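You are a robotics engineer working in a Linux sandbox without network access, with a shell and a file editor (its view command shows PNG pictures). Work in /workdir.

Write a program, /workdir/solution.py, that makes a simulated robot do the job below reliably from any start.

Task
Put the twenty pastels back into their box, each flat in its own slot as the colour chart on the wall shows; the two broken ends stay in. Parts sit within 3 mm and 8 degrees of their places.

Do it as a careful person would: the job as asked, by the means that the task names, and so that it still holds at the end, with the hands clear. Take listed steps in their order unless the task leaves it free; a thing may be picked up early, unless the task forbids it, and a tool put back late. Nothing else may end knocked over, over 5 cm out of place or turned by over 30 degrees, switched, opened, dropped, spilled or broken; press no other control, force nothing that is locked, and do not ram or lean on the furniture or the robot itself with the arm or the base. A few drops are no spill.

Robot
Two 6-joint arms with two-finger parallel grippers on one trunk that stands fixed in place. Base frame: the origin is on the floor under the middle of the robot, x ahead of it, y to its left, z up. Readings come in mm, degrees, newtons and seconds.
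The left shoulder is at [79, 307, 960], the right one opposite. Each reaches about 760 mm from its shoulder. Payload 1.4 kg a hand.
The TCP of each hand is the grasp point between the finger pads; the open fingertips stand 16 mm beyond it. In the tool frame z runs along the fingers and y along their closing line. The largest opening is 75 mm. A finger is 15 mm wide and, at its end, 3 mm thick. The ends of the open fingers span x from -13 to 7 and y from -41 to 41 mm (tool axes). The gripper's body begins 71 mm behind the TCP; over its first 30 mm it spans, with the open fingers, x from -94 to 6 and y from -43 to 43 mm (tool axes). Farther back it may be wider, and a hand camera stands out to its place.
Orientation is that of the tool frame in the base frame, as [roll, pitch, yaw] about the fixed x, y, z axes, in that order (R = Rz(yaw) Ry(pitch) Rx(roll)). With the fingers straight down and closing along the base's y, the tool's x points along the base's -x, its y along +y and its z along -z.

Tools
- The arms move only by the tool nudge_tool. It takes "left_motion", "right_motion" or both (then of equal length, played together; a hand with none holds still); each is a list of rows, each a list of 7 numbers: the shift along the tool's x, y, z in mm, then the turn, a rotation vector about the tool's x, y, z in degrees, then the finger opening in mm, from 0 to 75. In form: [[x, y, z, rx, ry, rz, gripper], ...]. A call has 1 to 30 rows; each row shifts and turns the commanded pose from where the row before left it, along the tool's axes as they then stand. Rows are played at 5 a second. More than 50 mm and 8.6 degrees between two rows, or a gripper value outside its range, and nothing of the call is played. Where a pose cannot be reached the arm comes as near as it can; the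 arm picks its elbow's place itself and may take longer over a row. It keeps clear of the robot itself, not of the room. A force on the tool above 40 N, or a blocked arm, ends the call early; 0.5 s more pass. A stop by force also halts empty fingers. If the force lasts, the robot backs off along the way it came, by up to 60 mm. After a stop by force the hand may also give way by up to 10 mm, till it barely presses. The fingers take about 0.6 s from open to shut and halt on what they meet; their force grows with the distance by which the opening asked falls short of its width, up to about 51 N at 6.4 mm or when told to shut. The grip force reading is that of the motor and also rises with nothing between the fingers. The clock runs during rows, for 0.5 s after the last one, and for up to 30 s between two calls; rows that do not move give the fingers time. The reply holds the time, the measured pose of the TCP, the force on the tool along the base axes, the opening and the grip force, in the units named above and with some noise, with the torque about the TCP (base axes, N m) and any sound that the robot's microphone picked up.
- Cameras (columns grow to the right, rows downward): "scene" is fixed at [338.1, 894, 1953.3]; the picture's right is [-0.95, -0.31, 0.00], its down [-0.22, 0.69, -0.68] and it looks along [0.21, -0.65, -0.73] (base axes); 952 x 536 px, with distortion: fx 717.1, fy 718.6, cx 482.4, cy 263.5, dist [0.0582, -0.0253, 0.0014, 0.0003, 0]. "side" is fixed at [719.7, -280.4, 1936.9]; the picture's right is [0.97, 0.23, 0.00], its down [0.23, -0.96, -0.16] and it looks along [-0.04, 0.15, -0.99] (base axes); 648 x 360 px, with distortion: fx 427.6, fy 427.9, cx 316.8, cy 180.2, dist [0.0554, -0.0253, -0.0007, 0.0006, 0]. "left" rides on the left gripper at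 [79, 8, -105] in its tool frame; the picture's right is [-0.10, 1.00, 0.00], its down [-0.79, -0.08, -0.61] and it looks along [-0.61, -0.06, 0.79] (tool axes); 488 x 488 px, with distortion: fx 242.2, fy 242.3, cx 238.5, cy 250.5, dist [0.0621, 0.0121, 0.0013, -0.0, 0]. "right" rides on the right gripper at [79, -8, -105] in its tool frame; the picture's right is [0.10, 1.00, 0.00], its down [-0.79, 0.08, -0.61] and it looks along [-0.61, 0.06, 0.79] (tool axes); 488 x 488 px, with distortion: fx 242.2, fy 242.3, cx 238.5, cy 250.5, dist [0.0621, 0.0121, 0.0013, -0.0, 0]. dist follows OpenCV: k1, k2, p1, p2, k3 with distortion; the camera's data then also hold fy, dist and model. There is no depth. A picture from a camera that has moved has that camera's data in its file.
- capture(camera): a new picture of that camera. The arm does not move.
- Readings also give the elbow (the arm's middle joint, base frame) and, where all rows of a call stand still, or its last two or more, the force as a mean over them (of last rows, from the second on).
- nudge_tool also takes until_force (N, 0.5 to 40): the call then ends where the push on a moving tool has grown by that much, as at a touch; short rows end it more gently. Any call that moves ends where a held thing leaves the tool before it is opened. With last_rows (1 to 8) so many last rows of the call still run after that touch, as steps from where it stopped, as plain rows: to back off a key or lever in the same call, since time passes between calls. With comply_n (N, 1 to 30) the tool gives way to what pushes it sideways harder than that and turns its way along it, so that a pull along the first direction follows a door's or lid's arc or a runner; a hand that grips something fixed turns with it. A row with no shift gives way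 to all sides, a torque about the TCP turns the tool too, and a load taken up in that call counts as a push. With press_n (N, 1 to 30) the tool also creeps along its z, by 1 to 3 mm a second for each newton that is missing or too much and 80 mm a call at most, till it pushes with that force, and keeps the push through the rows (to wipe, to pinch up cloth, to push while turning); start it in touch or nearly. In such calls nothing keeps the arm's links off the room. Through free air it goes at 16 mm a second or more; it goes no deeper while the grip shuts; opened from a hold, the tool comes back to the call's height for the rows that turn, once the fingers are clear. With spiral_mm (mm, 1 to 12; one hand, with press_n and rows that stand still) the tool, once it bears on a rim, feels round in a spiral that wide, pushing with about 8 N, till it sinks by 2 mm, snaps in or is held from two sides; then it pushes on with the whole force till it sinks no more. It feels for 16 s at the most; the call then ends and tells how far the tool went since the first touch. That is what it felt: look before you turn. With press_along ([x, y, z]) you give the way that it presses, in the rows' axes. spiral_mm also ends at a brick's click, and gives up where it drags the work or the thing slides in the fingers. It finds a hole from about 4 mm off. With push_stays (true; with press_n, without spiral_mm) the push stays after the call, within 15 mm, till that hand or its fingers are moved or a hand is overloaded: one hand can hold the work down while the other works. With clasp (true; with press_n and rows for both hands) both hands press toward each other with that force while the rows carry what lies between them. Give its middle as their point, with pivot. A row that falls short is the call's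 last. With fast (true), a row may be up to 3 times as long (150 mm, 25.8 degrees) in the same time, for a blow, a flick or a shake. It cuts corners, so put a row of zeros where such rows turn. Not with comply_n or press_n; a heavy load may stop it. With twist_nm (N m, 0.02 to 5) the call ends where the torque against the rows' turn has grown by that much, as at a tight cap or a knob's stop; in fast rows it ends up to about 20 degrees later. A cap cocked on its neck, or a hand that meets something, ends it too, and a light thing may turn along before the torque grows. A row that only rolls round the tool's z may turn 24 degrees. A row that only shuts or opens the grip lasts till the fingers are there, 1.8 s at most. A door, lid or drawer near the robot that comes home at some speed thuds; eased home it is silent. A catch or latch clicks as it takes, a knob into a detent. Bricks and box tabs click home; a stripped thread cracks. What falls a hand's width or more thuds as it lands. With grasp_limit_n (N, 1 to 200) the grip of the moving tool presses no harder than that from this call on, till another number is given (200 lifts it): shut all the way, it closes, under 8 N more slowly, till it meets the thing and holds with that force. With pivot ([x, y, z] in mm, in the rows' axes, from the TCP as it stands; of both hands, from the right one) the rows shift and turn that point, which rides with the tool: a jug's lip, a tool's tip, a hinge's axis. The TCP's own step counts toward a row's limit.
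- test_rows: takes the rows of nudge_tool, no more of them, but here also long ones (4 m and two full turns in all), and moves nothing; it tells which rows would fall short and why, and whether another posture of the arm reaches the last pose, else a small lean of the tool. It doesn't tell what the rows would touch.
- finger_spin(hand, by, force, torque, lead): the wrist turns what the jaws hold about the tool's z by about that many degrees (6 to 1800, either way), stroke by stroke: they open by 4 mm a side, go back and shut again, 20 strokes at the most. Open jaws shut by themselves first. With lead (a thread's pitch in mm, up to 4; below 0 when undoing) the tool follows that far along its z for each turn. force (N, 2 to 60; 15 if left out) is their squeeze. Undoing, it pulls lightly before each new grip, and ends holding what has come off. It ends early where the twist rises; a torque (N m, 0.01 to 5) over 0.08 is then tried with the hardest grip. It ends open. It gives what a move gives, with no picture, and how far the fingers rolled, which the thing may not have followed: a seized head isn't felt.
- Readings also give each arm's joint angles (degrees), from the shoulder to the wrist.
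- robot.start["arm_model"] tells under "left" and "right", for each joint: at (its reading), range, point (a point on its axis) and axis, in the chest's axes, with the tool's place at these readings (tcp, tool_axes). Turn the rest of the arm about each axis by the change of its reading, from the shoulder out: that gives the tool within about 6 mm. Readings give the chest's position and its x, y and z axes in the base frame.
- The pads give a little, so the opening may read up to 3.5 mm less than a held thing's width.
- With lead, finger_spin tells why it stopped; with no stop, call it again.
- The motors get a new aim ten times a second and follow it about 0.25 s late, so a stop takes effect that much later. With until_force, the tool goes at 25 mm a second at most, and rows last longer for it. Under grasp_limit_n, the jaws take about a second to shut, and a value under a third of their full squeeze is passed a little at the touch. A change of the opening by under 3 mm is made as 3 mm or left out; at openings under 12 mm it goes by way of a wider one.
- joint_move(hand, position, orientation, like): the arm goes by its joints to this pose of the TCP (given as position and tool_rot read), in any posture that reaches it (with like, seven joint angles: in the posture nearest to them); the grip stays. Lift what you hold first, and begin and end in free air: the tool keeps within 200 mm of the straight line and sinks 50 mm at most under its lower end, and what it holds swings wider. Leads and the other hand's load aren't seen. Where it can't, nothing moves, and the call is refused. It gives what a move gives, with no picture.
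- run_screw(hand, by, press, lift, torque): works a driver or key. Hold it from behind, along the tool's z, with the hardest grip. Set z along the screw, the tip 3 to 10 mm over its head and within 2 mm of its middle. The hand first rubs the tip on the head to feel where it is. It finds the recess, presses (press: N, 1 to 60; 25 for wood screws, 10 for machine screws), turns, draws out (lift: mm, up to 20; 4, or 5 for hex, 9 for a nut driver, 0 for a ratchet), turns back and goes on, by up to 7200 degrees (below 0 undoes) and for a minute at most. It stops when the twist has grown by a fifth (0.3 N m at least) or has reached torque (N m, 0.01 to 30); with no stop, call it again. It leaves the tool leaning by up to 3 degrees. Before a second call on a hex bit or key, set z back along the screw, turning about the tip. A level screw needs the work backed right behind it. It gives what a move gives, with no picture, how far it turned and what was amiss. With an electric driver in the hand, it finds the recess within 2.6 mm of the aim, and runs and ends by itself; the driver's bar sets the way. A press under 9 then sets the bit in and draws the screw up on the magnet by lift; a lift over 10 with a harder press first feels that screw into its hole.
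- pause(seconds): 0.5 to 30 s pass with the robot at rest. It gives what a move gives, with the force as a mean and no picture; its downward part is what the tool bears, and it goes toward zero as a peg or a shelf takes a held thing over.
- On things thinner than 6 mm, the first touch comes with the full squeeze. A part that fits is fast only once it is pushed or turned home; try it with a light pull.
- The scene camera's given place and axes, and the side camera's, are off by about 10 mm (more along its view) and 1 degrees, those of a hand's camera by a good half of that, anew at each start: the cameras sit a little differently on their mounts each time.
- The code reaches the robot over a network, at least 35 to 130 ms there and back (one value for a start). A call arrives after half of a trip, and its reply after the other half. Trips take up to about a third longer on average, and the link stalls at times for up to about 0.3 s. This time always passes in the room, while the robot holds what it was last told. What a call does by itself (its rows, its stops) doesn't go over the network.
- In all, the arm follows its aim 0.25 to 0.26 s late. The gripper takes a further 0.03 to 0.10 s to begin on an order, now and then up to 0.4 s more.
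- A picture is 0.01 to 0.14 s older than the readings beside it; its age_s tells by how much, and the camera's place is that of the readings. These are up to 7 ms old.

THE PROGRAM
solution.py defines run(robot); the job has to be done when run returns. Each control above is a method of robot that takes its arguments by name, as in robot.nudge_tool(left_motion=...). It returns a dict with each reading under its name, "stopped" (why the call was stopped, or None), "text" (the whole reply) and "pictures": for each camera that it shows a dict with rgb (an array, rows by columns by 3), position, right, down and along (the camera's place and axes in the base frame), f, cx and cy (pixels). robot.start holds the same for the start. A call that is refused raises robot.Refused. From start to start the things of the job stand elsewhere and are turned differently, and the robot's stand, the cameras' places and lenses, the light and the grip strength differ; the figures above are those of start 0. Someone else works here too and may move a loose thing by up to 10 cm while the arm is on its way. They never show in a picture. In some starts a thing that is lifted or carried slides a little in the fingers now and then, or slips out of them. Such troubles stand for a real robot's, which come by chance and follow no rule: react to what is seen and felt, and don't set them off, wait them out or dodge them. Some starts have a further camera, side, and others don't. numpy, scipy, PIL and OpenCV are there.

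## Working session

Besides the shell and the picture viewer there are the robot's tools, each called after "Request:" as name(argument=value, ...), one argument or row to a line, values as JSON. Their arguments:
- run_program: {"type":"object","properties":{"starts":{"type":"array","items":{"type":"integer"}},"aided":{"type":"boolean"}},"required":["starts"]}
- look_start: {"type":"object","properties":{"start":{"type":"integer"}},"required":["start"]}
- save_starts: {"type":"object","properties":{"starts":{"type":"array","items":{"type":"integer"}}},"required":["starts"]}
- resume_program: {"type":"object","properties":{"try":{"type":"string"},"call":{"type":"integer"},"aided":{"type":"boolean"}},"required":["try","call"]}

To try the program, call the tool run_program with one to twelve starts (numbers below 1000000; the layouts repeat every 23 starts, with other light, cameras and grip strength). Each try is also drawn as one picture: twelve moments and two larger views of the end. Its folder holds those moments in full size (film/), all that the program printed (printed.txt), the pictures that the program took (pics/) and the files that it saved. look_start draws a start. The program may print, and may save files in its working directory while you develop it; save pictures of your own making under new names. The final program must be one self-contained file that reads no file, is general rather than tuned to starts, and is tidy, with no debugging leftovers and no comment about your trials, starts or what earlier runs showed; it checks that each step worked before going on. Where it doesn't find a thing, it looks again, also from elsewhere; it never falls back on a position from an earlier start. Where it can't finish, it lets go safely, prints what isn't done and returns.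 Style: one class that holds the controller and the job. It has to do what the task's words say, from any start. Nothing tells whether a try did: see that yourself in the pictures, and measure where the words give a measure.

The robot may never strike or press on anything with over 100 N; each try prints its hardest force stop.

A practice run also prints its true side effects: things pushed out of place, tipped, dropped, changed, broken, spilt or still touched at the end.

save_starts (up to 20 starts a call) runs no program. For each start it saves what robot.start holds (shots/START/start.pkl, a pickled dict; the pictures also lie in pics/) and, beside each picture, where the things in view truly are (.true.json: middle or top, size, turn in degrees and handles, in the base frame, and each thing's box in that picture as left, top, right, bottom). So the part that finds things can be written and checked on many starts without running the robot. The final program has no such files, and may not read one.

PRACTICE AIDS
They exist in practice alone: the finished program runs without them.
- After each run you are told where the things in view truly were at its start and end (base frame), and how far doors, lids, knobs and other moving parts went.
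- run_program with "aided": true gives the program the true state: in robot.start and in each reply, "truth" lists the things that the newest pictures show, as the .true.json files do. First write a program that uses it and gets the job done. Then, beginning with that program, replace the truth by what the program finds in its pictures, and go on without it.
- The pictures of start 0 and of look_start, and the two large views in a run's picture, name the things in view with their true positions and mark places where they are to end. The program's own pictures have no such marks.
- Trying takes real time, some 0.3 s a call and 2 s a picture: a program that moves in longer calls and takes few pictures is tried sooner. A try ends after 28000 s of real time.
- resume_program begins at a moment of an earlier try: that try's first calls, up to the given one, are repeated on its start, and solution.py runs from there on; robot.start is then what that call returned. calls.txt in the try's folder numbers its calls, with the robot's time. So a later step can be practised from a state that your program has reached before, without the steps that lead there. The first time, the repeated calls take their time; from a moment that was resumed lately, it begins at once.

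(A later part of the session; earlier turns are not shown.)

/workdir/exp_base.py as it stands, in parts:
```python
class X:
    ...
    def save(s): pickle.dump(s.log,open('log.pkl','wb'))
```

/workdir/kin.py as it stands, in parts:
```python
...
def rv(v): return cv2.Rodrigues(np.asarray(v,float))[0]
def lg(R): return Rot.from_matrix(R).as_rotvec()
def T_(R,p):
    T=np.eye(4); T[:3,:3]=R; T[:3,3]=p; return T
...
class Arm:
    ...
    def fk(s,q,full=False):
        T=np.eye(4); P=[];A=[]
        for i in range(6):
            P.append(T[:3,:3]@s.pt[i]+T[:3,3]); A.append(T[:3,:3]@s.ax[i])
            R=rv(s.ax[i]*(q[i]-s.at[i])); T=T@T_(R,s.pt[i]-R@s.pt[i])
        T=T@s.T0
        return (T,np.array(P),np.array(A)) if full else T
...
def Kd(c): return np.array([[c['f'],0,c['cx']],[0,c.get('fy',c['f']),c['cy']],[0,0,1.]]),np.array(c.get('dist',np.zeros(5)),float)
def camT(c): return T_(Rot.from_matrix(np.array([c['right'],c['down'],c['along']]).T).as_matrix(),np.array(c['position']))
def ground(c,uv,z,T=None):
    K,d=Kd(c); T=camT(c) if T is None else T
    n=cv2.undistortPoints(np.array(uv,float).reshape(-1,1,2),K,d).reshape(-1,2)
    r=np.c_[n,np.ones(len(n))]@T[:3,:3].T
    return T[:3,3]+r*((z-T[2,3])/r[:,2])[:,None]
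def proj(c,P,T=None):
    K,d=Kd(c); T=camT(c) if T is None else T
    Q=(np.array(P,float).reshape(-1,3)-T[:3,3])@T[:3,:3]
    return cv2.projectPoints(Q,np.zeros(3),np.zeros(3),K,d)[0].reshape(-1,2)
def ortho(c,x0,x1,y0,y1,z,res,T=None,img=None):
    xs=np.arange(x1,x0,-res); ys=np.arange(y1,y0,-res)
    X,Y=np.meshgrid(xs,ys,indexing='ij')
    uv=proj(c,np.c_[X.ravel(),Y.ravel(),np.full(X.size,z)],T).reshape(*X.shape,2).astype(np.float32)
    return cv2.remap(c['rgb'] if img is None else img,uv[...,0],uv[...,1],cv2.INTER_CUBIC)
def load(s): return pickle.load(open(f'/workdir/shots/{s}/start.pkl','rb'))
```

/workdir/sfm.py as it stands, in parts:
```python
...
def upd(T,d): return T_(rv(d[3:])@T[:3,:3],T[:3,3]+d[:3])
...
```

View /workdir/v/b.png

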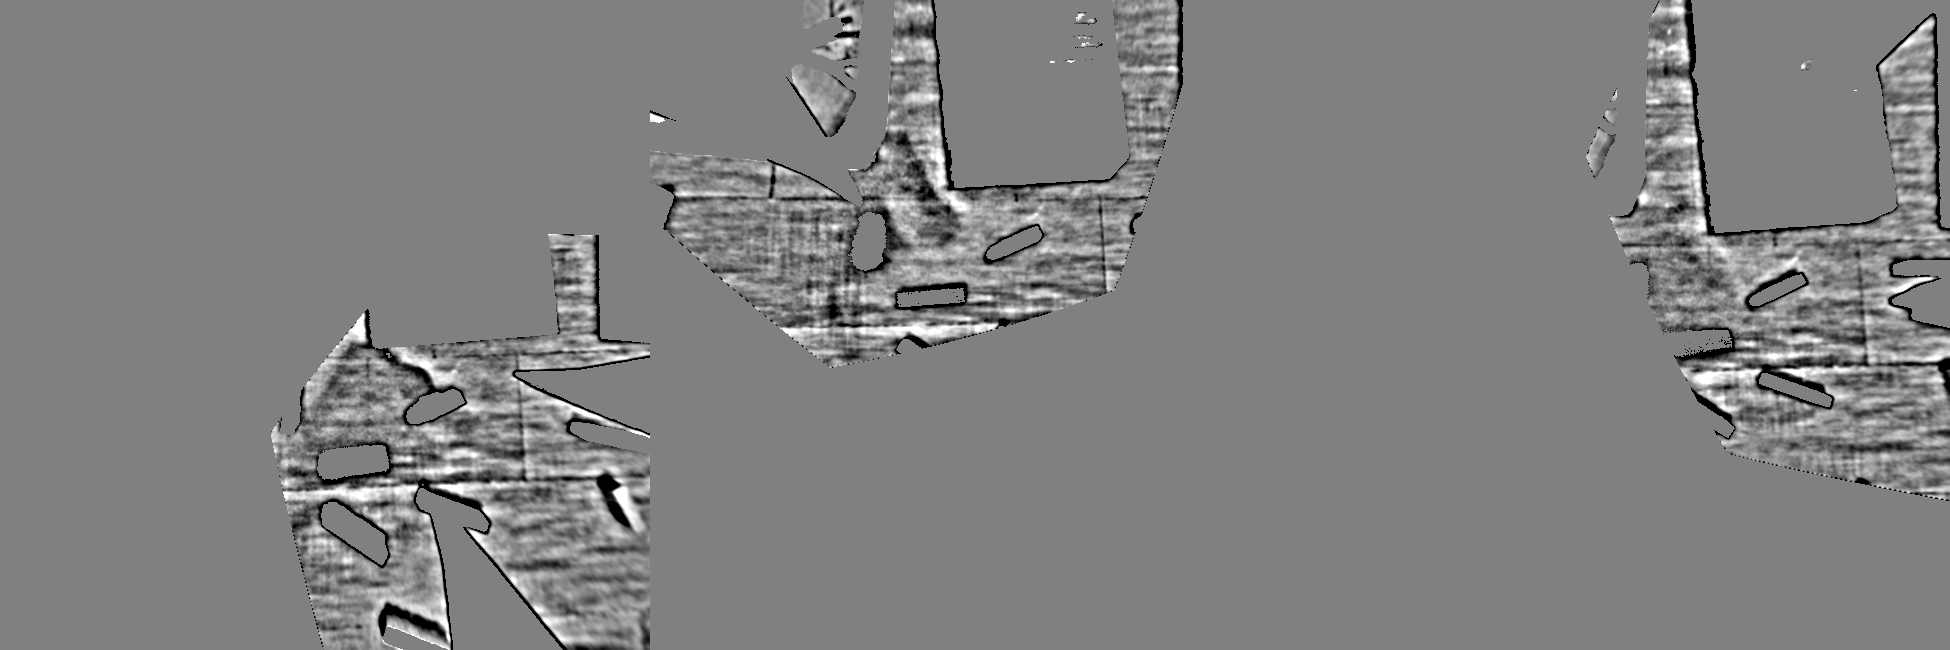

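```bash
cd /workdir; cat > t4.py <<'E'
from sfm import *
V=pickle.load(open('sfm17.pkl','rb')); st=load(17); A=Arm(st,'left')
V=[v for v in V if v['cnt']>1000]
X0=np.linalg.inv(V[0]['M'])@camT(V[0]['c'])
def grav(q):
    T,P,Ax=A.fk(q,True)
    ms=[(1.3,(P[1]+P[2])/2,2),(1.0,(P[2]+P[3])/2,3),(0.45,P[3]+(P[5]-P[3])*.3,4),(0.4,P[5],5),(0.6,(T@[-35,0,-90,1])[:3],6)]
    return np.array([sum(m*np.cross(c-P[i],[0,0,-9.81e-3])@Ax[i] for m,c,n in ms if i<n) for i in range(6)])
for v in V: v['g']=grav(v['q']); v['lag']=np.degrees(v['q']-v['qc'])
print(np.array([v['g'] for v in V]).mean(0),np.array([v['g'] for v in V]).std(0))
def model(x,v,use):
    dq=x[:6]+use[0]*x[6:12]*v['g']+use[1]*x[12:18]*np.tanh(v['lag']/0.3)
    T=A.fk(v['q']+np.radians(dq))@X0@T_(rv(np.radians(x[21:24])),x[18:21])
    T=T_(rv([0,0,np.radians(x[26])]),[x[24],x[25],0])@T
    T[:3,3]=(T[:3,3]-[450,150,760])*(1+x[27]/100)+[450,150,760]
    return T
def r1(x,v,use):
    T=model(x,v,use); return np.r_[v['T'][:3,3]-T[:3,3],np.degrees(lg(v['T'][:3,:3]@T[:3,:3].T))]
for use in ((0,0),(1,0),(0,1),(1,1)):
    f=lambda x:np.r_[np.concatenate([r1(x,v,use)*[1,1,1,4,4,4] for v in V]),x*0.05]
    x=least_squares(f,np.zeros(28)).x
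    R=np.array([r1(x,v,use) for v in V]); print(use,'rms',R.std(0)); print(' off',x[:6],'\n flex',x[6:12],'\n back',x[12:18],'\n mount',x[18:24],'gauge',x[24:])
print(R[:12])
E
python3 t4.py
```

```text
[  0.00  10.17   4.80   0.07   0.01   0.00] [  0.00   1.39   0.28   0.21   0.07   0.00]
(0, 0) rms [  0.68   1.02   0.99   0.16   0.13   0.22]
 off [  1.77   0.01  -0.07  -3.30  -0.37  -0.77] 
 flex [  0.00  -0.00  -0.00  -0.00   0.00  -0.00] 
 back [ -0.00  -0.00   0.00  -0.00   0.00   0.00] 
 mount [  0.25   2.89   1.33  -0.16  -0.76   0.00] gauge [  0.01   3.68   1.54   0.45]
(1, 0) rms [  0.60   0.96   0.76   0.16   0.13   0.22]
 off [  1.63  -1.22  -0.06  -3.27  -0.37  -0.73] 
 flex [ -0.00   0.09   0.06   0.08   0.39  -0.10] 
 back [  0.00   0.00  -0.00  -0.00  -0.00   0.00] 
 mount [  0.21   2.30   2.22  -0.16  -0.75   0.04] gauge [  0.09   3.77   1.38   0.44]
(0, 1) rms [  0.59   0.48   0.87   0.16   0.13   0.12]
 off [  1.85   0.20  -0.11  -3.47  -0.37  -0.79] 
 flex [  0.00   0.00   0.00   0.00   0.00   0.00] 
 back [  0.21   0.01   0.04   0.02   0.07   0.09] 
 mount [  0.28   3.65   0.81  -0.15  -0.72  -0.03] gauge [ -0.01   3.80   1.62   0.64]
(1, 1) rms [  0.51   0.44   0.73   0.15   0.11   0.12]
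 off [  1.74  -0.86  -0.34  -3.44  -0.36  -0.76] 
 flex [ -0.00   0.08   0.09   0.03  -0.35   6.96] 
 back [  0.20   0.04   0.02   0.02   0.10   0.09] 
 mount [  0.26   3.20   1.51  -0.16  -0.71   0.00] gauge [  0.05   3.87   1.49   0.62]
[[  0.06   0.33  -0.01   0.04  -0.00   0.15]
 [ -0.74  -0.17   0.66  -0.10  -0.17  -0.09]
 [  0.25   0.09  -0.38  -0.23   0.06   0.03]
 [ -0.00   0.76  -1.64   0.31  -0.09   0.18]
 [ -0.56  -0.43   0.68  -0.13  -0.14   0.06]
 [ -0.44   0.38  -0.09   0.05  -0.16   0.01]
 [ -0.24  -0.60   0.27   0.17   0.08  -0.01]
 [  1.31  -1.01  -1.49  -0.01   0.03  -0.10]
 [ -0.19  -0.78  -0.72   0.08  -0.07   0.07]
 [  0.07   0.63  -1.19   0.13  -0.10  -0.03]
 [  0.37   0.09   1.42  -0.27   0.00   0.01]
 [  0.13   0.45   0.83  -0.01   0.07   0.08]]
```

```bash
cd /workdir; cat > t5.py <<'E'
from sfm import *
V=pickle.load(open('sfm17.pkl','rb'))
ims=[]
for i in (25,31,33,30,28,29,13,15):
    v=V[i]; g=(255*(v['c']['rgb']/255.)**0.55).astype(np.uint8)
    im=ortho(v['c'],510,750,-50,130,771,0.4,v['T'],g); ims.append(im)
Image.fromarray(np.vstack([np.hstack(ims[:4]),np.hstack(ims[4:])])).save('v/a.png')
E
python3 t5.py
```

```text
(no output)
```

View /workdir/v/a.png

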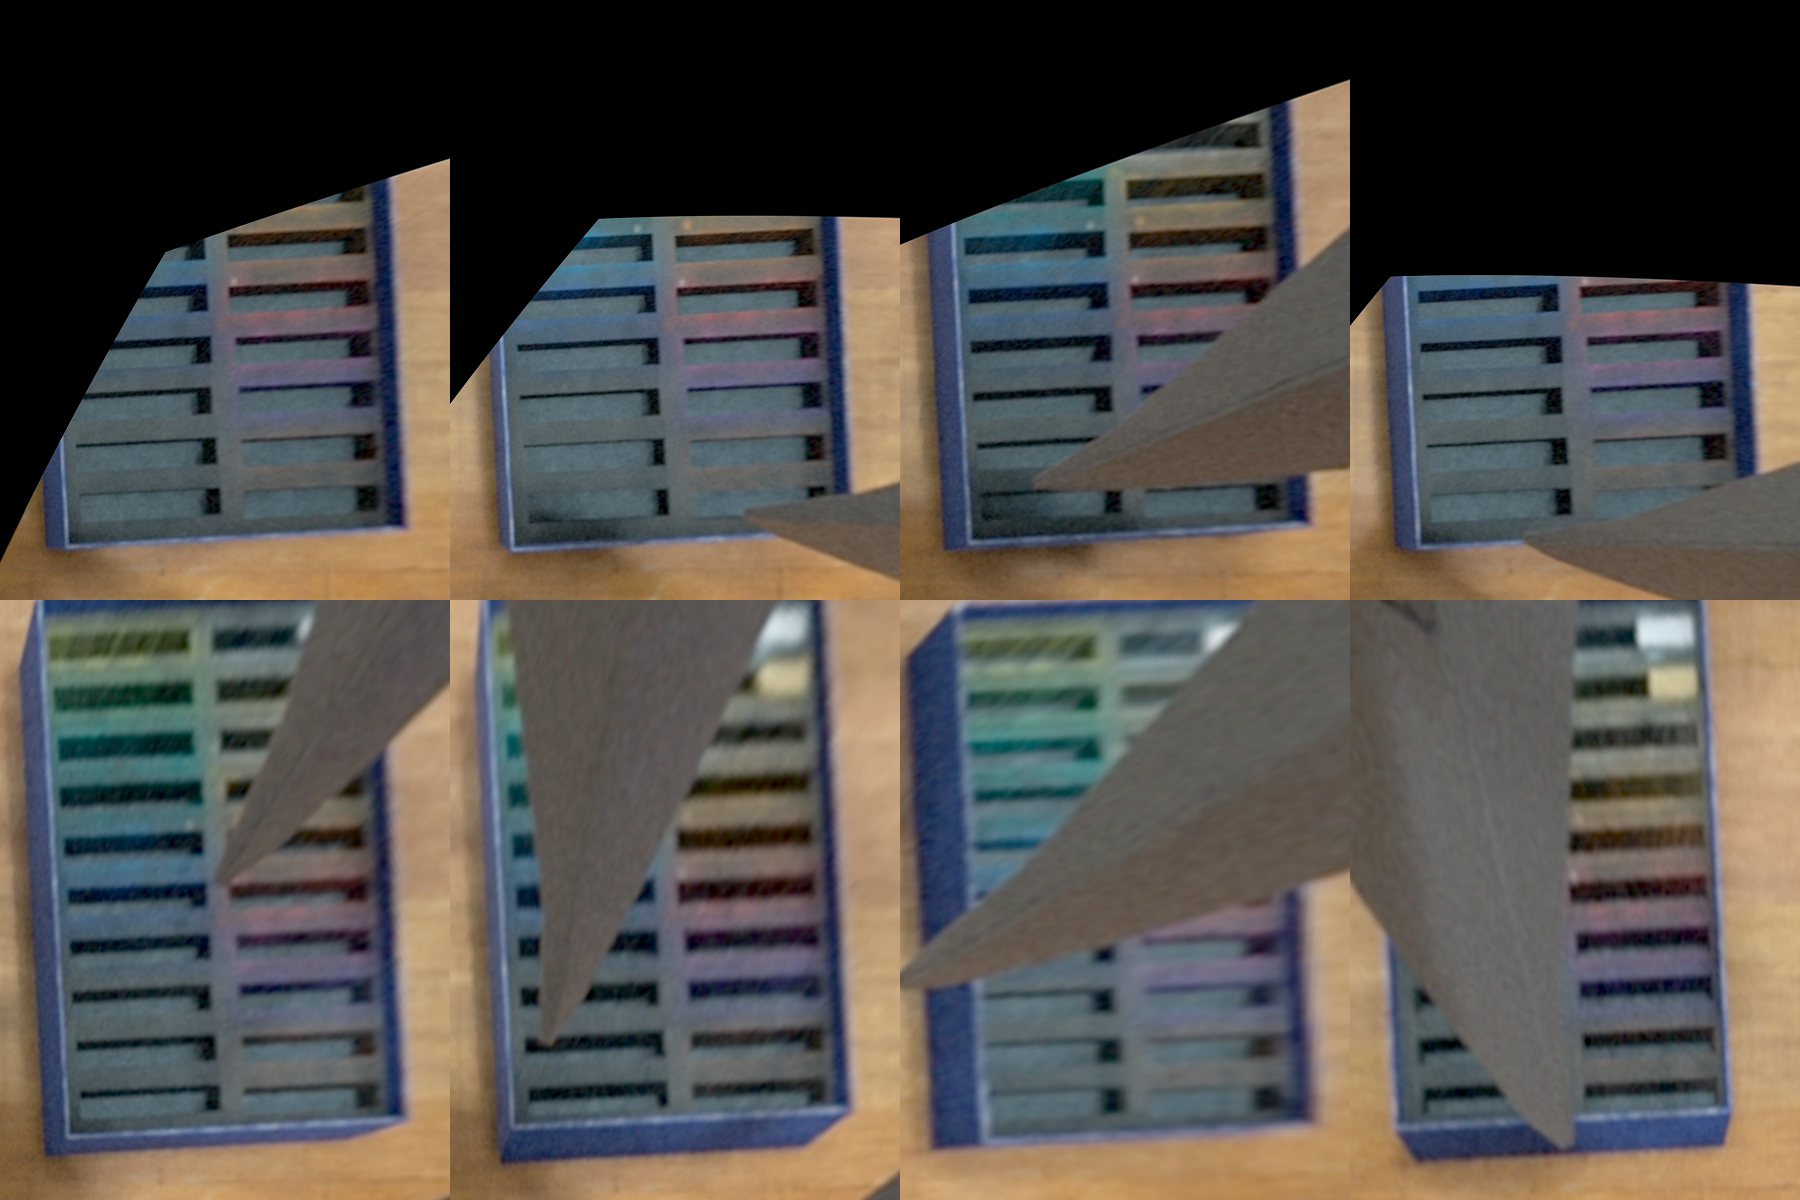

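```bash
cd /workdir; cat > t6.py <<'E'
from sfm import *
V=pickle.load(open('sfm17.pkl','rb'))
names='x y yaw pitch w l c zf zb a b H t blur'.split()
x0=np.array([628,33,3.5,20,12,56,32,11,2.5,108,68,18,1.5,0.9])
SS=3
def prep(v):
    c=v['c']; K,d=Kd(c); g=(np.arange(488*SS)+.5)/SS-.5
    U,W=np.meshgrid(g,g[:330*SS]); n=cv2.undistortPoints(np.stack([U,W],-1).reshape(-1,1,2).astype(np.float32),K,d).reshape(*U.shape,2)
    return np.dstack([n,np.ones(U.shape,np.float32)])
RAY=prep(V[0])
def render(v,x,d6):
    X,Y,yaw,p,w,l,c,zf,zb,a,b,H,t,bl=x
    T=np.linalg.inv(T_(rv([0,0,np.radians(yaw)]),[X,Y,760]))@upd(v['T'],d6*[1,1,1,.005,.005,.005])
    r=RAY[v['sl']]@T[:3,:3].T.astype(np.float32); o=T[:3,3]
    iz=1/np.minimum(r[...,2],-1e-3); su,sv=r[...,0]*iz,r[...,1]*iz
    at=lambda z:(o[0]+su*(z-o[2]),o[1]+sv*(z-o[2]))
    k=2.5
    S=lambda d:np.clip(d*k+.5,0,1)
    u,vv=at(H); inner=S(a-t-abs(u))*S(b-t-abs(vv)); top=S(a-abs(u))*S(b-abs(vv))
    sil=top
    for z in np.linspace(0,H,7)[:-1]:
        u,vv=at(z); sil=np.maximum(sil,S(a-abs(u))*S(b-abs(vv)))
    u,vv=at(zf); foam=inner*S(a-t-abs(u))*S(b-t-abs(vv))
    uc=(np.clip(np.floor(u/p),-5,4)+.5)*p; vc=np.sign(vv)*c
    slot=foam*S(w/2-abs(u-uc))*S(l/2-abs(vv-vc))
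    u,vv=at(zb); floor=slot*S(w/2-abs(u-uc))*S(l/2-abs(vv-vc))
    Ly=np.dstack([1-sil,sil-top,top-inner,inner-foam,foam-slot,slot-floor,floor]).astype(np.float32)
    Ly=cv2.GaussianBlur(Ly,(0,0),bl*SS)[1::SS,1::SS]
    return Ly
fing=np.median([v['c']['rgb'].max(2) for v in V],0)[:330]
mx=np.percentile([v['c']['rgb'].max(2) for v in V],85,axis=0)[:330]
free=cv2.erode((mx>80).astype(np.uint8),np.ones((9,9)))
idx=[24,25,26,27,28,29,30,31,32,33,13,42]
for i in idx:
    v=V[i]; P=np.array([[628+a,33+b,760+z] for a in(-125,125) for b in (-85,85) for z in (0,18)])
    v['sl']=(slice(0,330*SS),slice(0,488*SS))
    Ly=render(v,x0,np.zeros(6)); m=cv2.dilate((Ly[...,0]<.5).astype(np.uint8),np.ones((13,13)))*free
    ys,xs=np.nonzero(m); y0,y1,a0,a1=ys.min(),ys.max()+1,xs.min(),xs.max()+1
    v['sl']=(slice(y0*SS,y1*SS),slice(a0*SS,a1*SS)); v['m']=m[y0:y1,a0:a1].astype(np.float32); v['im']=v['c']['rgb'][y0:y1,a0:a1].astype(np.float32)
def colours(v,Ly):
    m=v['m']; Cs=[]
    for j in range(7):
        wgt=Ly[...,j]**3*m+0; g=(v['im']*wgt[...,None]).sum((0,1))/(wgt.sum()+1e-6)
        Cs.append((cv2.GaussianBlur(v['im']*wgt[...,None],(0,0),6)+1e-3*g)/(cv2.GaussianBlur(wgt,(0,0),6)[...,None]+1e-3))
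    Cs=np.stack(Cs,2)
    for it in range(4):
        r=(v['im']-np.einsum('ijk,ijkc->ijc',Ly,Cs))*m[...,None]
        for j in range(7):
            Cs[:,:,j]+=cv2.GaussianBlur(r*Ly[...,j:j+1],(0,0),8)/(cv2.GaussianBlur(Ly[...,j]*m,(0,0),8)[...,None]+1e-3)
    return Cs
x=x0.copy(); D=np.zeros((len(idx),6)); steps=np.array([.15,.15,.05,.03,.2,.2,.15,.2,.2,.2,.2,.2,.2,.05])
for it in range(14):
    n=14+6*len(idx); Hh=np.zeros((n,n)); g=np.zeros(n); tot=0; out=[]
    for a,i in enumerate(idx):
        v=V[i]; Ly=render(v,x,D[a]); Cs=colours(v,Ly); f=lambda L:np.einsum('ijk,ijkc->ijc',L,Cs)
        I=f(Ly); sm=(lambda z:cv2.GaussianBlur(z,(0,0),2.0)) if it<4 else (lambda z:z)
        r=sm((v['im']-I)*v['m'][...,None]); w=(v['m'][...,None]/(1+(r/8)**2)).ravel(); r=r.ravel()
        Jm=[sm(f(render(v,x+np.eye(14)[j]*steps[j],D[a]))-I).ravel()/steps[j] for j in range(14)]+[sm(f(render(v,x,D[a]+np.eye(6)[j]*.15))-I).ravel()/.15 for j in range(6)]
        Jm=np.array(Jm,np.float64); ii=np.r_[0:14,14+6*a:20+6*a]
        Hh[np.ix_(ii,ii)]+=(Jm*w)@Jm.T; g[ii]+=(Jm*w)@r; tot+=(w*r*r).sum()/w.sum()
        if a in (1,4,7): out.append(np.hstack([cv2.resize((255*(z.clip(0)/255)**.55),(600,400)) for z in (v['im'],I,abs(v['im']-I)*v['m'][...,None])]))
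    pr=np.r_[np.zeros(13),1e9*(it<5),np.full(6*len(idx),6000.)]
    d=np.linalg.solve(Hh+np.diag(pr+1),g-pr*np.r_[np.zeros(14),D.ravel()])*1.3; x+=d[:14]; D+=d[14:].reshape(-1,6)
    print(it,round(tot/len(idx),1),x)
print(names); print(D)
Image.fromarray(np.vstack(out).clip(0,255).astype(np.uint8)).save('v/a.png')
E
time python3 t6.py
```

```text
0 15.6 [629.41  32.01   3.20  20.14  12.11  57.38  32.56   8.94   0.84 109.31  69.05  16.25   2.23   0.90]
1 13.8 [630.26  31.49   2.95  20.23  12.12  58.47  33.02   7.68  -0.03 109.91  69.70  15.03   2.62   0.90]
2 12.6 [630.60  31.41   2.74  20.27  12.10  59.50  33.41   6.84  -0.55 110.09  70.05  14.22   2.73   0.90]
3 11.7 [630.94  31.24   2.58  20.33  12.10  60.53  33.75   6.08  -1.08 110.20  70.37  13.54   2.67   0.90]
4 31.4 [632.05  31.75   2.54  20.37  11.90  61.10  33.98   5.35  -1.54 110.57  70.64  12.87   2.87   0.90]
5 30.2 [632.64  31.56   2.52  20.42  11.77  61.78  34.24   4.74  -1.94 110.92  70.97  12.33   2.99   1.03]
6 29.2 [633.04  31.08   2.48  20.47  11.67  62.46  34.50   4.17  -2.33 111.21  71.36  11.83   3.04   1.09]
7 28.5 [633.34  30.72   2.47  20.51  11.58  63.07  34.72   3.67  -2.70 111.36  71.68  11.37   3.03   1.11]
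8 27.9 [633.62  30.41   2.47  20.55  11.49  63.66  34.94   3.22  -3.03 111.48  71.98  10.96   2.99   1.10]
9 27.5 [633.94  30.23   2.49  20.58  11.41  64.16  35.11   2.80  -3.34 111.57  72.26  10.56   2.93   1.09]
10 27.1 [634.27  29.94   2.49  20.63  11.34  64.62  35.28   2.36  -3.68 111.74  72.59  10.16   2.88   1.07]
11 26.7 [634.56  29.75   2.50  20.67  11.27  64.98  35.42   1.94  -4.01 111.87  72.88   9.75   2.86   1.06]
12 26.4 [634.85  29.59   2.52  20.71  11.20  65.28  35.55   1.50  -4.36 112.03  73.19   9.33   2.86   1.05]
13 26.1 [635.14  29.44   2.54  20.76  11.14  65.52  35.68   1.05  -4.73 112.21  73.51   8.89   2.89   1.04]
['x', 'y', 'yaw', 'pitch', 'w', 'l', 'c', 'zf', 'zb', 'a', 'b', 'H', 't', 'blur']
[[  0.49   1.75  -0.07   0.83  -0.57   1.50]
 [  0.40   0.64   0.33  -0.70  -1.32   0.30]
 [  0.77  -0.38  -1.29  -0.36  -0.35  -0.39]
 [  0.36  -0.50   0.10  -0.03   1.47  -0.34]
 [  1.18  -0.83  -0.67  -0.65  -0.35  -0.26]
 [ -1.62  -0.57   0.48  -2.25   0.78  -0.88]
 [  1.11   0.17  -0.50   0.34  -1.17   0.38]
 [  1.61  -1.41  -0.70  -1.86  -1.21   0.01]
 [ -1.59  -0.58   0.49  -2.21   0.88  -1.08]
 [  0.39  -0.07   0.66  -0.03   0.35   1.87]
 [  0.16   0.75   0.70   1.83  -2.21   0.47]
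 [  1.54  -0.56   0.49   3.55   0.24   0.61]]
real	2m32.654s
user	2m47.953s
sys	0m2.642s
```

View /workdir/v/a.png

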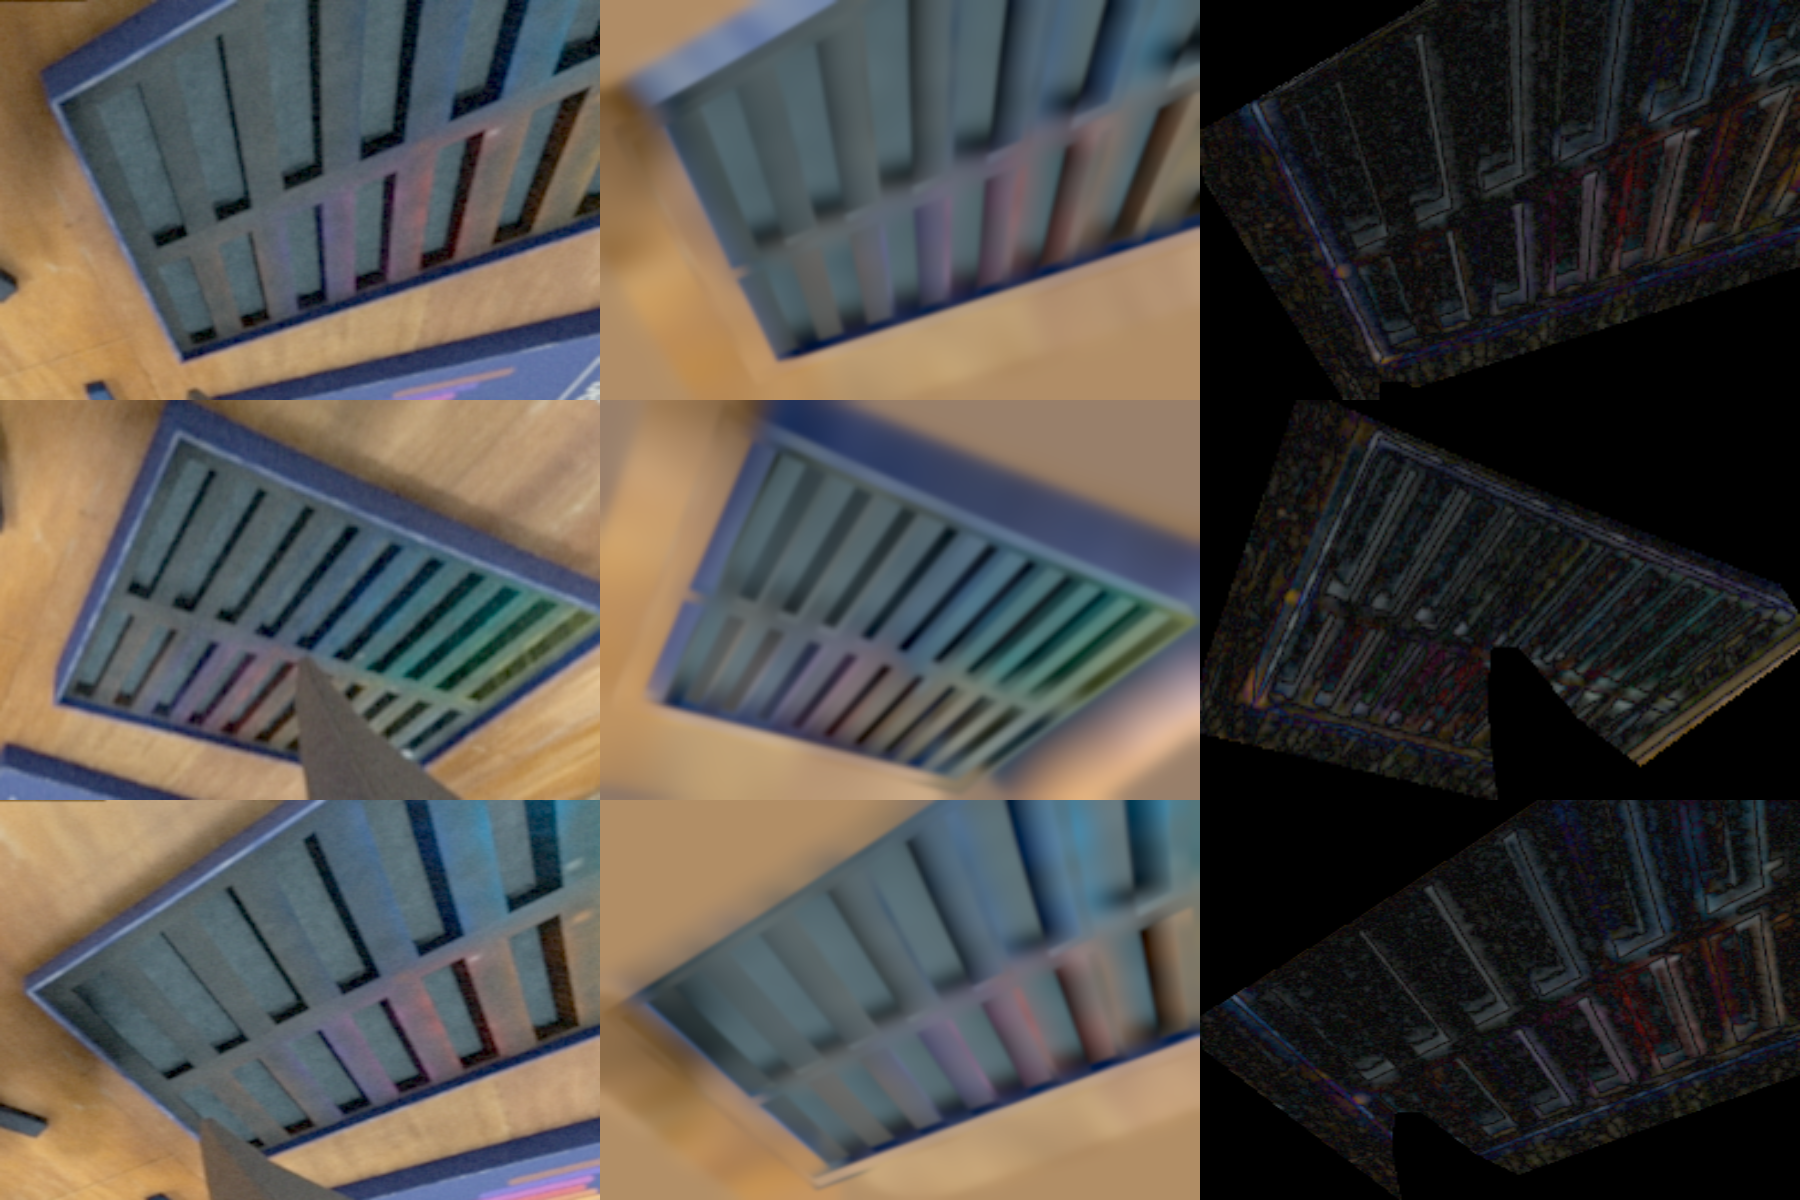

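```bash
cd /workdir; cat > t7.py <<'E'
from sfm import *
from scipy.ndimage import map_coordinates
V=pickle.load(open('sfm17.pkl','rb'))
names='x y yaw pitch w l c zf zb a b H t'.split()
x0=np.array([628,33,3.0,20,12,56,32,11,2.5,108,68,18,1.5])
def label(o,r,x):
    p,w,l,c,zf,zb,a,b,H,t=x[3:]
    at=lambda z:o[:2]+r[:,:2]*((z-o[2])/np.minimum(r[:,2:],-1e-3))
    ins=lambda P,h:(abs(P)<h).all(1)
    sil=np.any([ins(at(z),[a,b]) for z in np.linspace(0,H,13)],0)
    top=ins(at(H),[a,b]); inner=ins(at(H),[a-t,b-t]); P=at(zf); foam=inner&ins(P,[a-t,b-t])
    cen=np.c_[(np.clip(np.floor(P[:,0]/p),-5,4)+.5)*p,np.sign(P[:,1])*c]
    slot=foam&ins(P-cen,[w/2,l/2]); floor=slot&ins(at(zb)-cen,[w/2,l/2])
    return sil*1+top+inner+foam+slot+floor   # 0 table 1 outer 2 rim 3 inner wall 4 foam 5 slot wall 6 floor
def rect(cx,cy,hx,hy,z,nx,ny):
    P=[];D=[]
    for s in(-1,1):
        for f in np.linspace(-1,1,2*ny+1)[1::2]: P.append([cx+s*hx,cy+f*hy,z]); D.append([0,1,0])
        for f in np.linspace(-1,1,2*nx+1)[1::2]: P.append([cx+f*hx,cy+s*hy,z]); D.append([1,0,0])
    return P,D
def edges(x):
    p,w,l,c,zf,zb,a,b,H,t=x[3:]; P=[];D=[];K=[]
    def add(k,*a): q,d=rect(*a); P.extend(q); D.extend(d); K.extend([k]*len(q))
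    for i in range(10):
        for s in(-1,1): add(0,(i-4.5)*p,s*c,w/2,l/2,zf,1,5); add(1,(i-4.5)*p,s*c,w/2,l/2,zb,1,5)
    add(2,0,0,a,b,0,16,10); add(3,0,0,a,b,H,16,10); add(4,0,0,a-t,b-t,H,16,10); add(5,0,0,a-t,b-t,zf,16,10)
    return np.array(P),np.array(D,float),np.array(K)
OK={0:[(4,5)],1:[(6,5)],2:[(0,1)],3:[(0,2)],4:[(2,4),(2,3),(2,5),(2,6)],5:[(4,3)]}
def camb(v,x,d): return np.linalg.inv(T_(rv([0,0,np.radians(x[2])]),[x[0],x[1],760]))@upd(v['T'],d*[1,1,1,.005,.005,.005])
mx=np.percentile([v['c']['rgb'].max(2) for v in V],85,axis=0)
free=cv2.erode((mx>80).astype(np.uint8),np.ones((11,11))); free[330:]=0
def measure(v,x,d,R):
    c=v['c']; T=camb(v,x,d); P,D,K=edges(x); uv=proj(c,P,T); tg=proj(c,P+D,T)-uv; tg/=np.linalg.norm(tg,axis=1)[:,None]; nn=tg[:,::-1]*[1,-1]
    Kk,dd=Kd(c)
    lab=lambda q:label(T[:3,3],np.c_[cv2.undistortPoints(q[:,None],Kk,dd)[:,0],np.ones(len(q))]@T[:3,:3].T,x)
    a,b=lab(uv-.2*nn),lab(uv+.2*nn); a3,b3=lab(uv-2.8*nn),lab(uv+2.8*nn)
    pol=np.array([1 if (bb,aa) in OK[k] else -1 if (aa,bb) in OK[k] else 0 for aa,bb,k in zip(a,b,K)])
    ok=(pol!=0)&(((a==a3)&(b==b3))|(K==3)|(K==4))&(uv>8).all(1)&(uv<480).all(1)&(((P-T[:3,3])@T[:3,2])>30)
    ok[ok]&=free[uv[ok,1].astype(int),uv[ok,0].astype(int)]>0
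    I=np.nonzero(ok)[0]; s=np.arange(-R-1,R+1.01,.25); im=c['rgb'].astype(np.float32)
    Q=uv[I,None,None]+s[None,:,None,None]*nn[I,None,None]+np.linspace(-3,3,7)[None,None,:,None]*tg[I,None,None]
    pr=np.stack([map_coordinates(im[...,k],[Q[...,1],Q[...,0]],order=1).mean(2) for k in range(3)],-1)
    Wt=np.array([[1,1,1],[1,1,1],[1,.3,-.5],[1,.3,-.5],[0,0,2],[1,1,-.7]])[K[I]]
    pr=(pr*Wt[:,None]).sum(2)*pol[I,None]; g=(pr[:,8:]-pr[:,:-8]); g=cv2.GaussianBlur(g,(0,0),1.5,sigmaY=1e-3); k=g.argmax(1); good=(k>0)&(k<g.shape[1]-1)&(g.max(1)>8)
    return I[good],uv[I[good]]+s[4:-4][k[good],None]*nn[I[good]],nn[I[good]],K[I[good]]
idx=[24,25,26,27,28,29,30,31,32,33,13,42,37,38,41,5,9]
x=x0.copy(); Dd=np.zeros((len(idx),6))
for R in (6,6,5,4,3,2,2,2):
    Ms=[measure(V[i],x,d,R) for i,d in zip(idx,Dd)]
    def res(z):
        P=edges(z[:13])[0]; D=z[13:].reshape(-1,6)
        return np.r_[np.concatenate([((proj(V[i]['c'],P[m[0]],camb(V[i],z[:13],d))-m[1])*m[2]).sum(1) for i,d,m in zip(idx,D,Ms)]),D.ravel()*(1 if R<4 else 5)]
    z=least_squares(res,np.r_[x,Dd.ravel()],loss='cauchy',f_scale=R/5,max_nfev=8).x; x=z[:13]; Dd=z[13:].reshape(-1,6)
    print(R,sum(len(m[0]) for m in Ms),np.median(abs(res(z))).round(2),x)
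print(names); print(Dd.std(0),Dd.mean(0))
out=[]
for a in (1,4,7,12):
    v=V[idx[a]]; im=cv2.resize((255*(v['c']['rgb'][:300]/255)**.55).astype(np.uint8),None,fx=2,fy=2,interpolation=cv2.INTER_CUBIC)
    for p in proj(v['c'],edges(x)[0][Ms[a][0]],camb(v,x,Dd[a])): cv2.circle(im,tuple(np.round((p+.5)*2-.5).astype(int)),1,(255,0,0),-1)
    out.append(im)
Image.fromarray(np.vstack([np.hstack(out[:2]),np.hstack(out[2:])])).save('v/a.png')
E
time python3 t7.py
```

```text
6 1955 0.97 [629.78  34.48   2.12  20.70   9.69  69.98  31.62   7.17  -1.91 109.96  67.75  20.17   1.74]
6 1989 0.51 [628.27  38.41   2.38  20.86  10.01  77.72  32.32   8.85   0.06 108.15  64.01  23.06   0.33]
5 1494 0.41 [628.80  38.95   2.40  20.93   9.86  77.67  32.19   8.18  -1.02 108.56  62.82  23.29  -0.11]
4 1307 0.29 [628.91  39.53   2.51  20.97   9.87  77.70  32.17   7.88  -0.94 108.94  62.59  23.29  -1.44]
3 1223 0.24 [627.58  40.80   2.30  20.82  10.00  29.72  56.84   8.91   0.49 107.53  61.63 -10.36  -2.29]
2 447 0.2 [627.32  41.33   2.35  20.73  10.21  29.78  56.71   8.86   0.10 107.14  61.76 -10.36  -2.95]
2 475 0.23 [627.32  41.30   2.52  20.72  10.21  29.58  57.13   8.79  -0.08 106.82  61.50 -10.36  -3.40]
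2 468 0.24 [627.32  41.46   2.53  20.71  10.21  29.54  57.19   8.75  -0.16 106.81  61.63 -10.36  -3.48]
['x', 'y', 'yaw', 'pitch', 'w', 'l', 'c', 'zf', 'zb', 'a', 'b', 'H', 't']
[  1.15   1.22   0.13   1.06   0.98   0.95] [ -0.30  -0.35   0.02  -0.29  -0.02   0.27]
real	0m13.329s
user	0m16.286s
sys	0m0.152s
```

View /workdir/v/a.png

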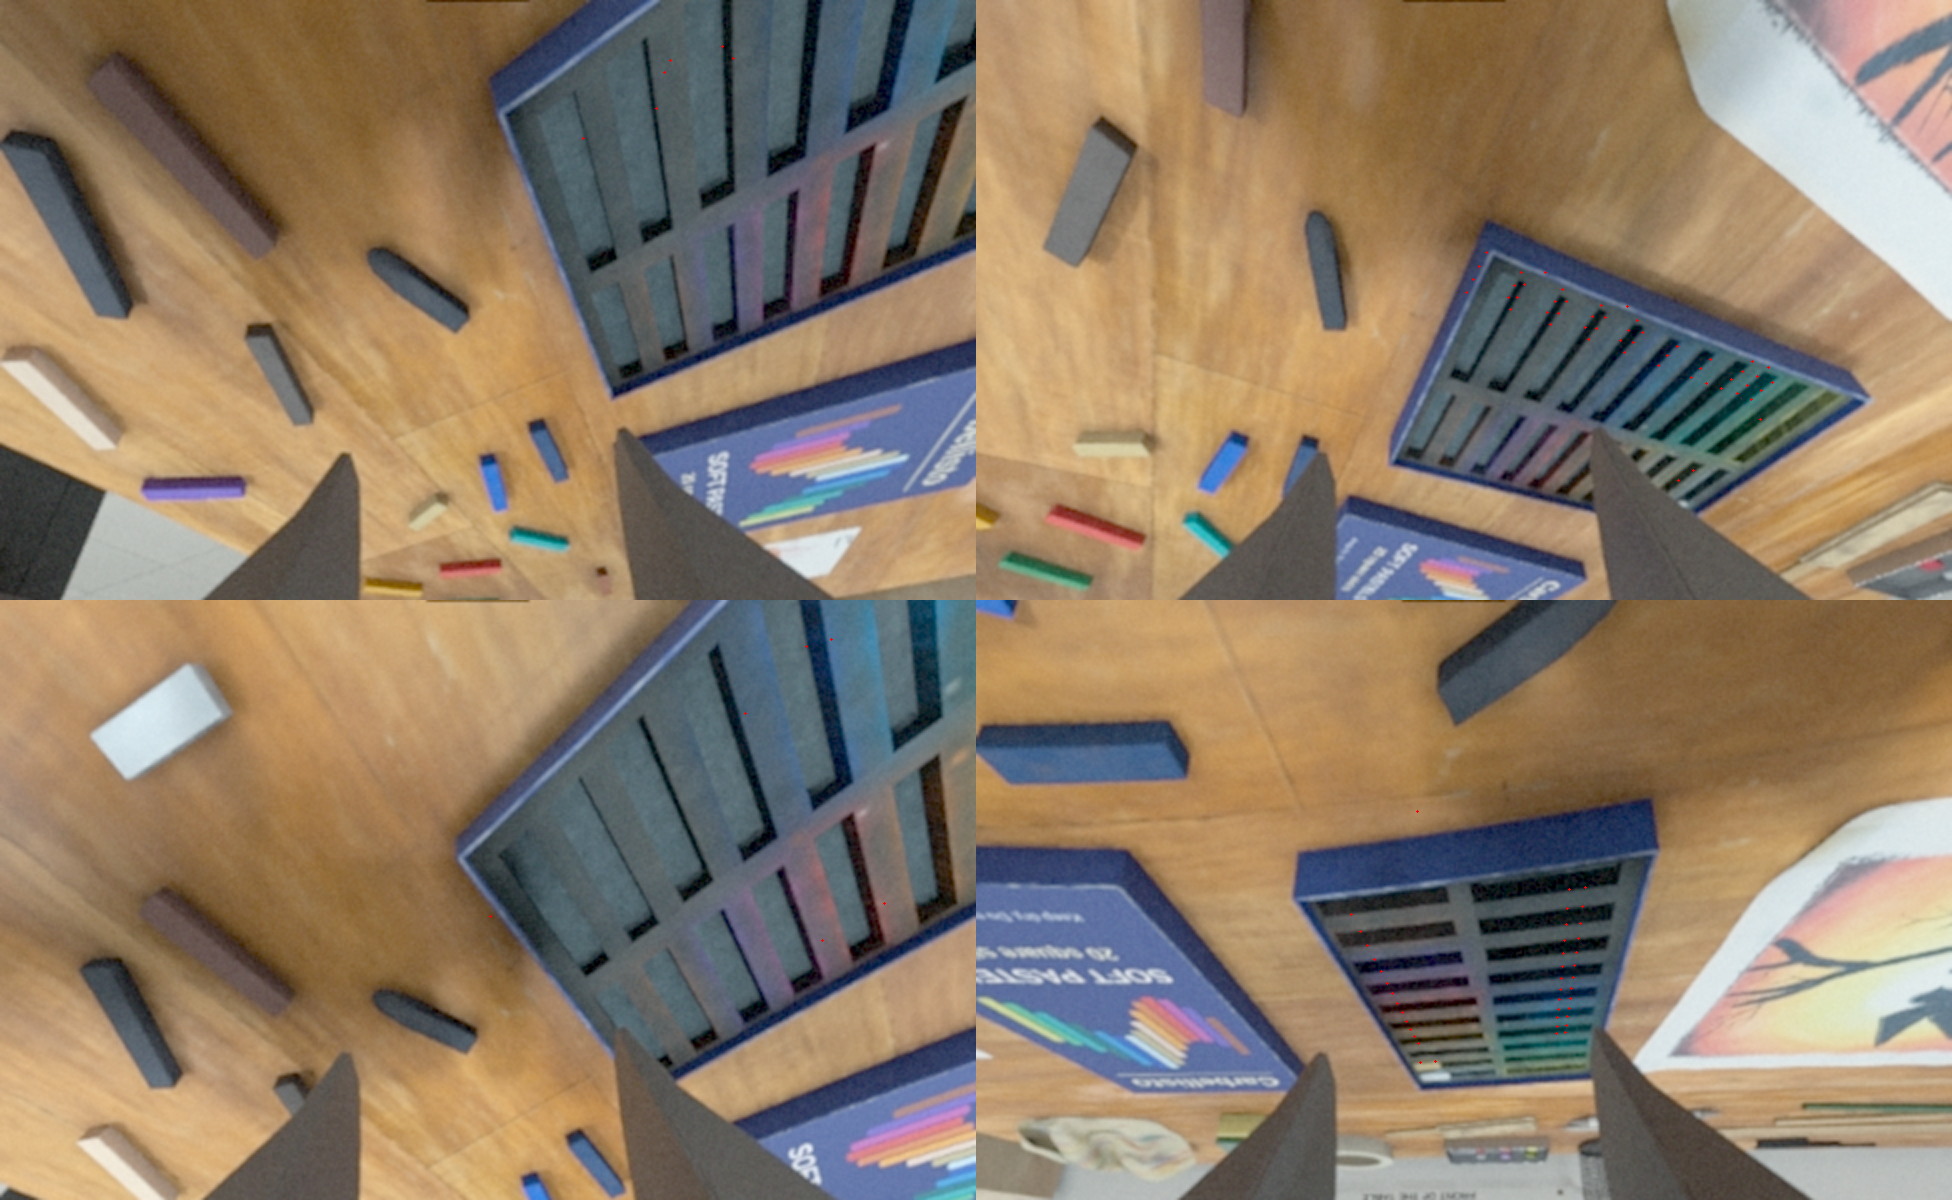

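```bash
cd /workdir; cat > t8.py <<'E'
from sfm import *
V=pickle.load(open('sfm17.pkl','rb'))
def tri(obs):
    A=np.zeros((3,3)); b=np.zeros(3)
    for i,u,v in obs:
        T=V[i]['T']; p=ground(V[i]['c'],[[u/2-.25,v/2-.25]],760,T)[0]; d=p-T[:3,3]; d/=np.linalg.norm(d); M=np.eye(3)-np.outer(d,d); A+=M; b+=M@p
    return np.linalg.solve(A,b)
print(tri([(25,498,115),(28,515,250),(31,460,257),(37,681,246)]))
print(tri([(25,613,397),(28,416,463),(37,319,297)]))
print(tri([(25,491,77),(28,511,221),(37,675,200)]))
print(ground(V[28]['c'],[[446,199]],778,V[28]['T']),ground(V[37]['c'],[[221,244]],778,V[37]['T']))
print(tri([(25,616,263),(28,489,383),(31,608,367)]),'slot0 far inner top corner')
E
python3 t8.py
```

```text
[531.29 107.44 780.83]
[539.65 -20.49 780.05]
[531.56 108.09 760.59]
[[740.51 117.48 778.00]] [[749.90 -12.34 778.00]]
[553.36  44.15 775.50] slot0 far inner top corner
```

```bash
cd /workdir; sed -i 's/^x0=.*/x0=np.array([639,49.5,3.5,20,12,54,31,15,6,104,64.5,20.5,1.5])/' t7.py; sed -i 's/^for R in .*/for R in (7,6,6,5,4,3,2,2,2):/; s/D.ravel()\*(1 if R<4 else 5)\]/D.ravel()*(1 if R<4 else 5),(z[3:13]-x[3:13])*(3 if R>4 else .3)]/' t7.py; python3 t7.py
```

```text
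7 3279 0.34 [638.05  48.58   2.67  19.88  10.04  57.66  31.64  15.96   7.62 103.48  64.67  21.95   1.58]
6 3219 0.28 [637.98  48.59   2.65  19.88  10.04  57.54  31.42  16.00   7.81 103.39  64.63  21.99   1.57]
6 3213 0.26 [637.94  48.62   2.65  19.87  10.03  57.52  31.38  16.03   7.84 103.34  64.61  22.02   1.56]
5 3219 0.26 [637.97  48.67   2.66  19.87  10.02  57.62  31.27  16.04   7.90 103.32  64.56  22.07   1.53]
4 3194 0.26 [638.00  48.73   2.66  19.87   9.98  57.79  31.19  16.15   8.01 103.23  64.46  22.23   1.45]
3 3166 0.24 [639.22  46.85   2.83  19.98   9.91  58.28  31.48  16.66   8.49 103.60  64.94  22.82   1.25]
2 3157 0.24 [639.44  46.61   2.88  19.99   9.90  58.45  31.55  16.80   8.60 103.58  64.99  22.96   1.19]
2 3148 0.25 [639.34  46.72   2.87  19.98   9.89  58.49  31.46  16.78   8.63 103.54  64.93  22.96   1.18]
2 3144 0.25 [639.43  46.61   2.87  19.99   9.88  58.54  31.49  16.81   8.64 103.56  64.98  22.98   1.18]
['x', 'y', 'yaw', 'pitch', 'w', 'l', 'c', 'zf', 'zb', 'a', 'b', 'H', 't']
[  1.22   1.27   1.62   0.75   0.44   0.32] [ -0.18   0.02   0.86  -1.74  -0.30   0.12]
```

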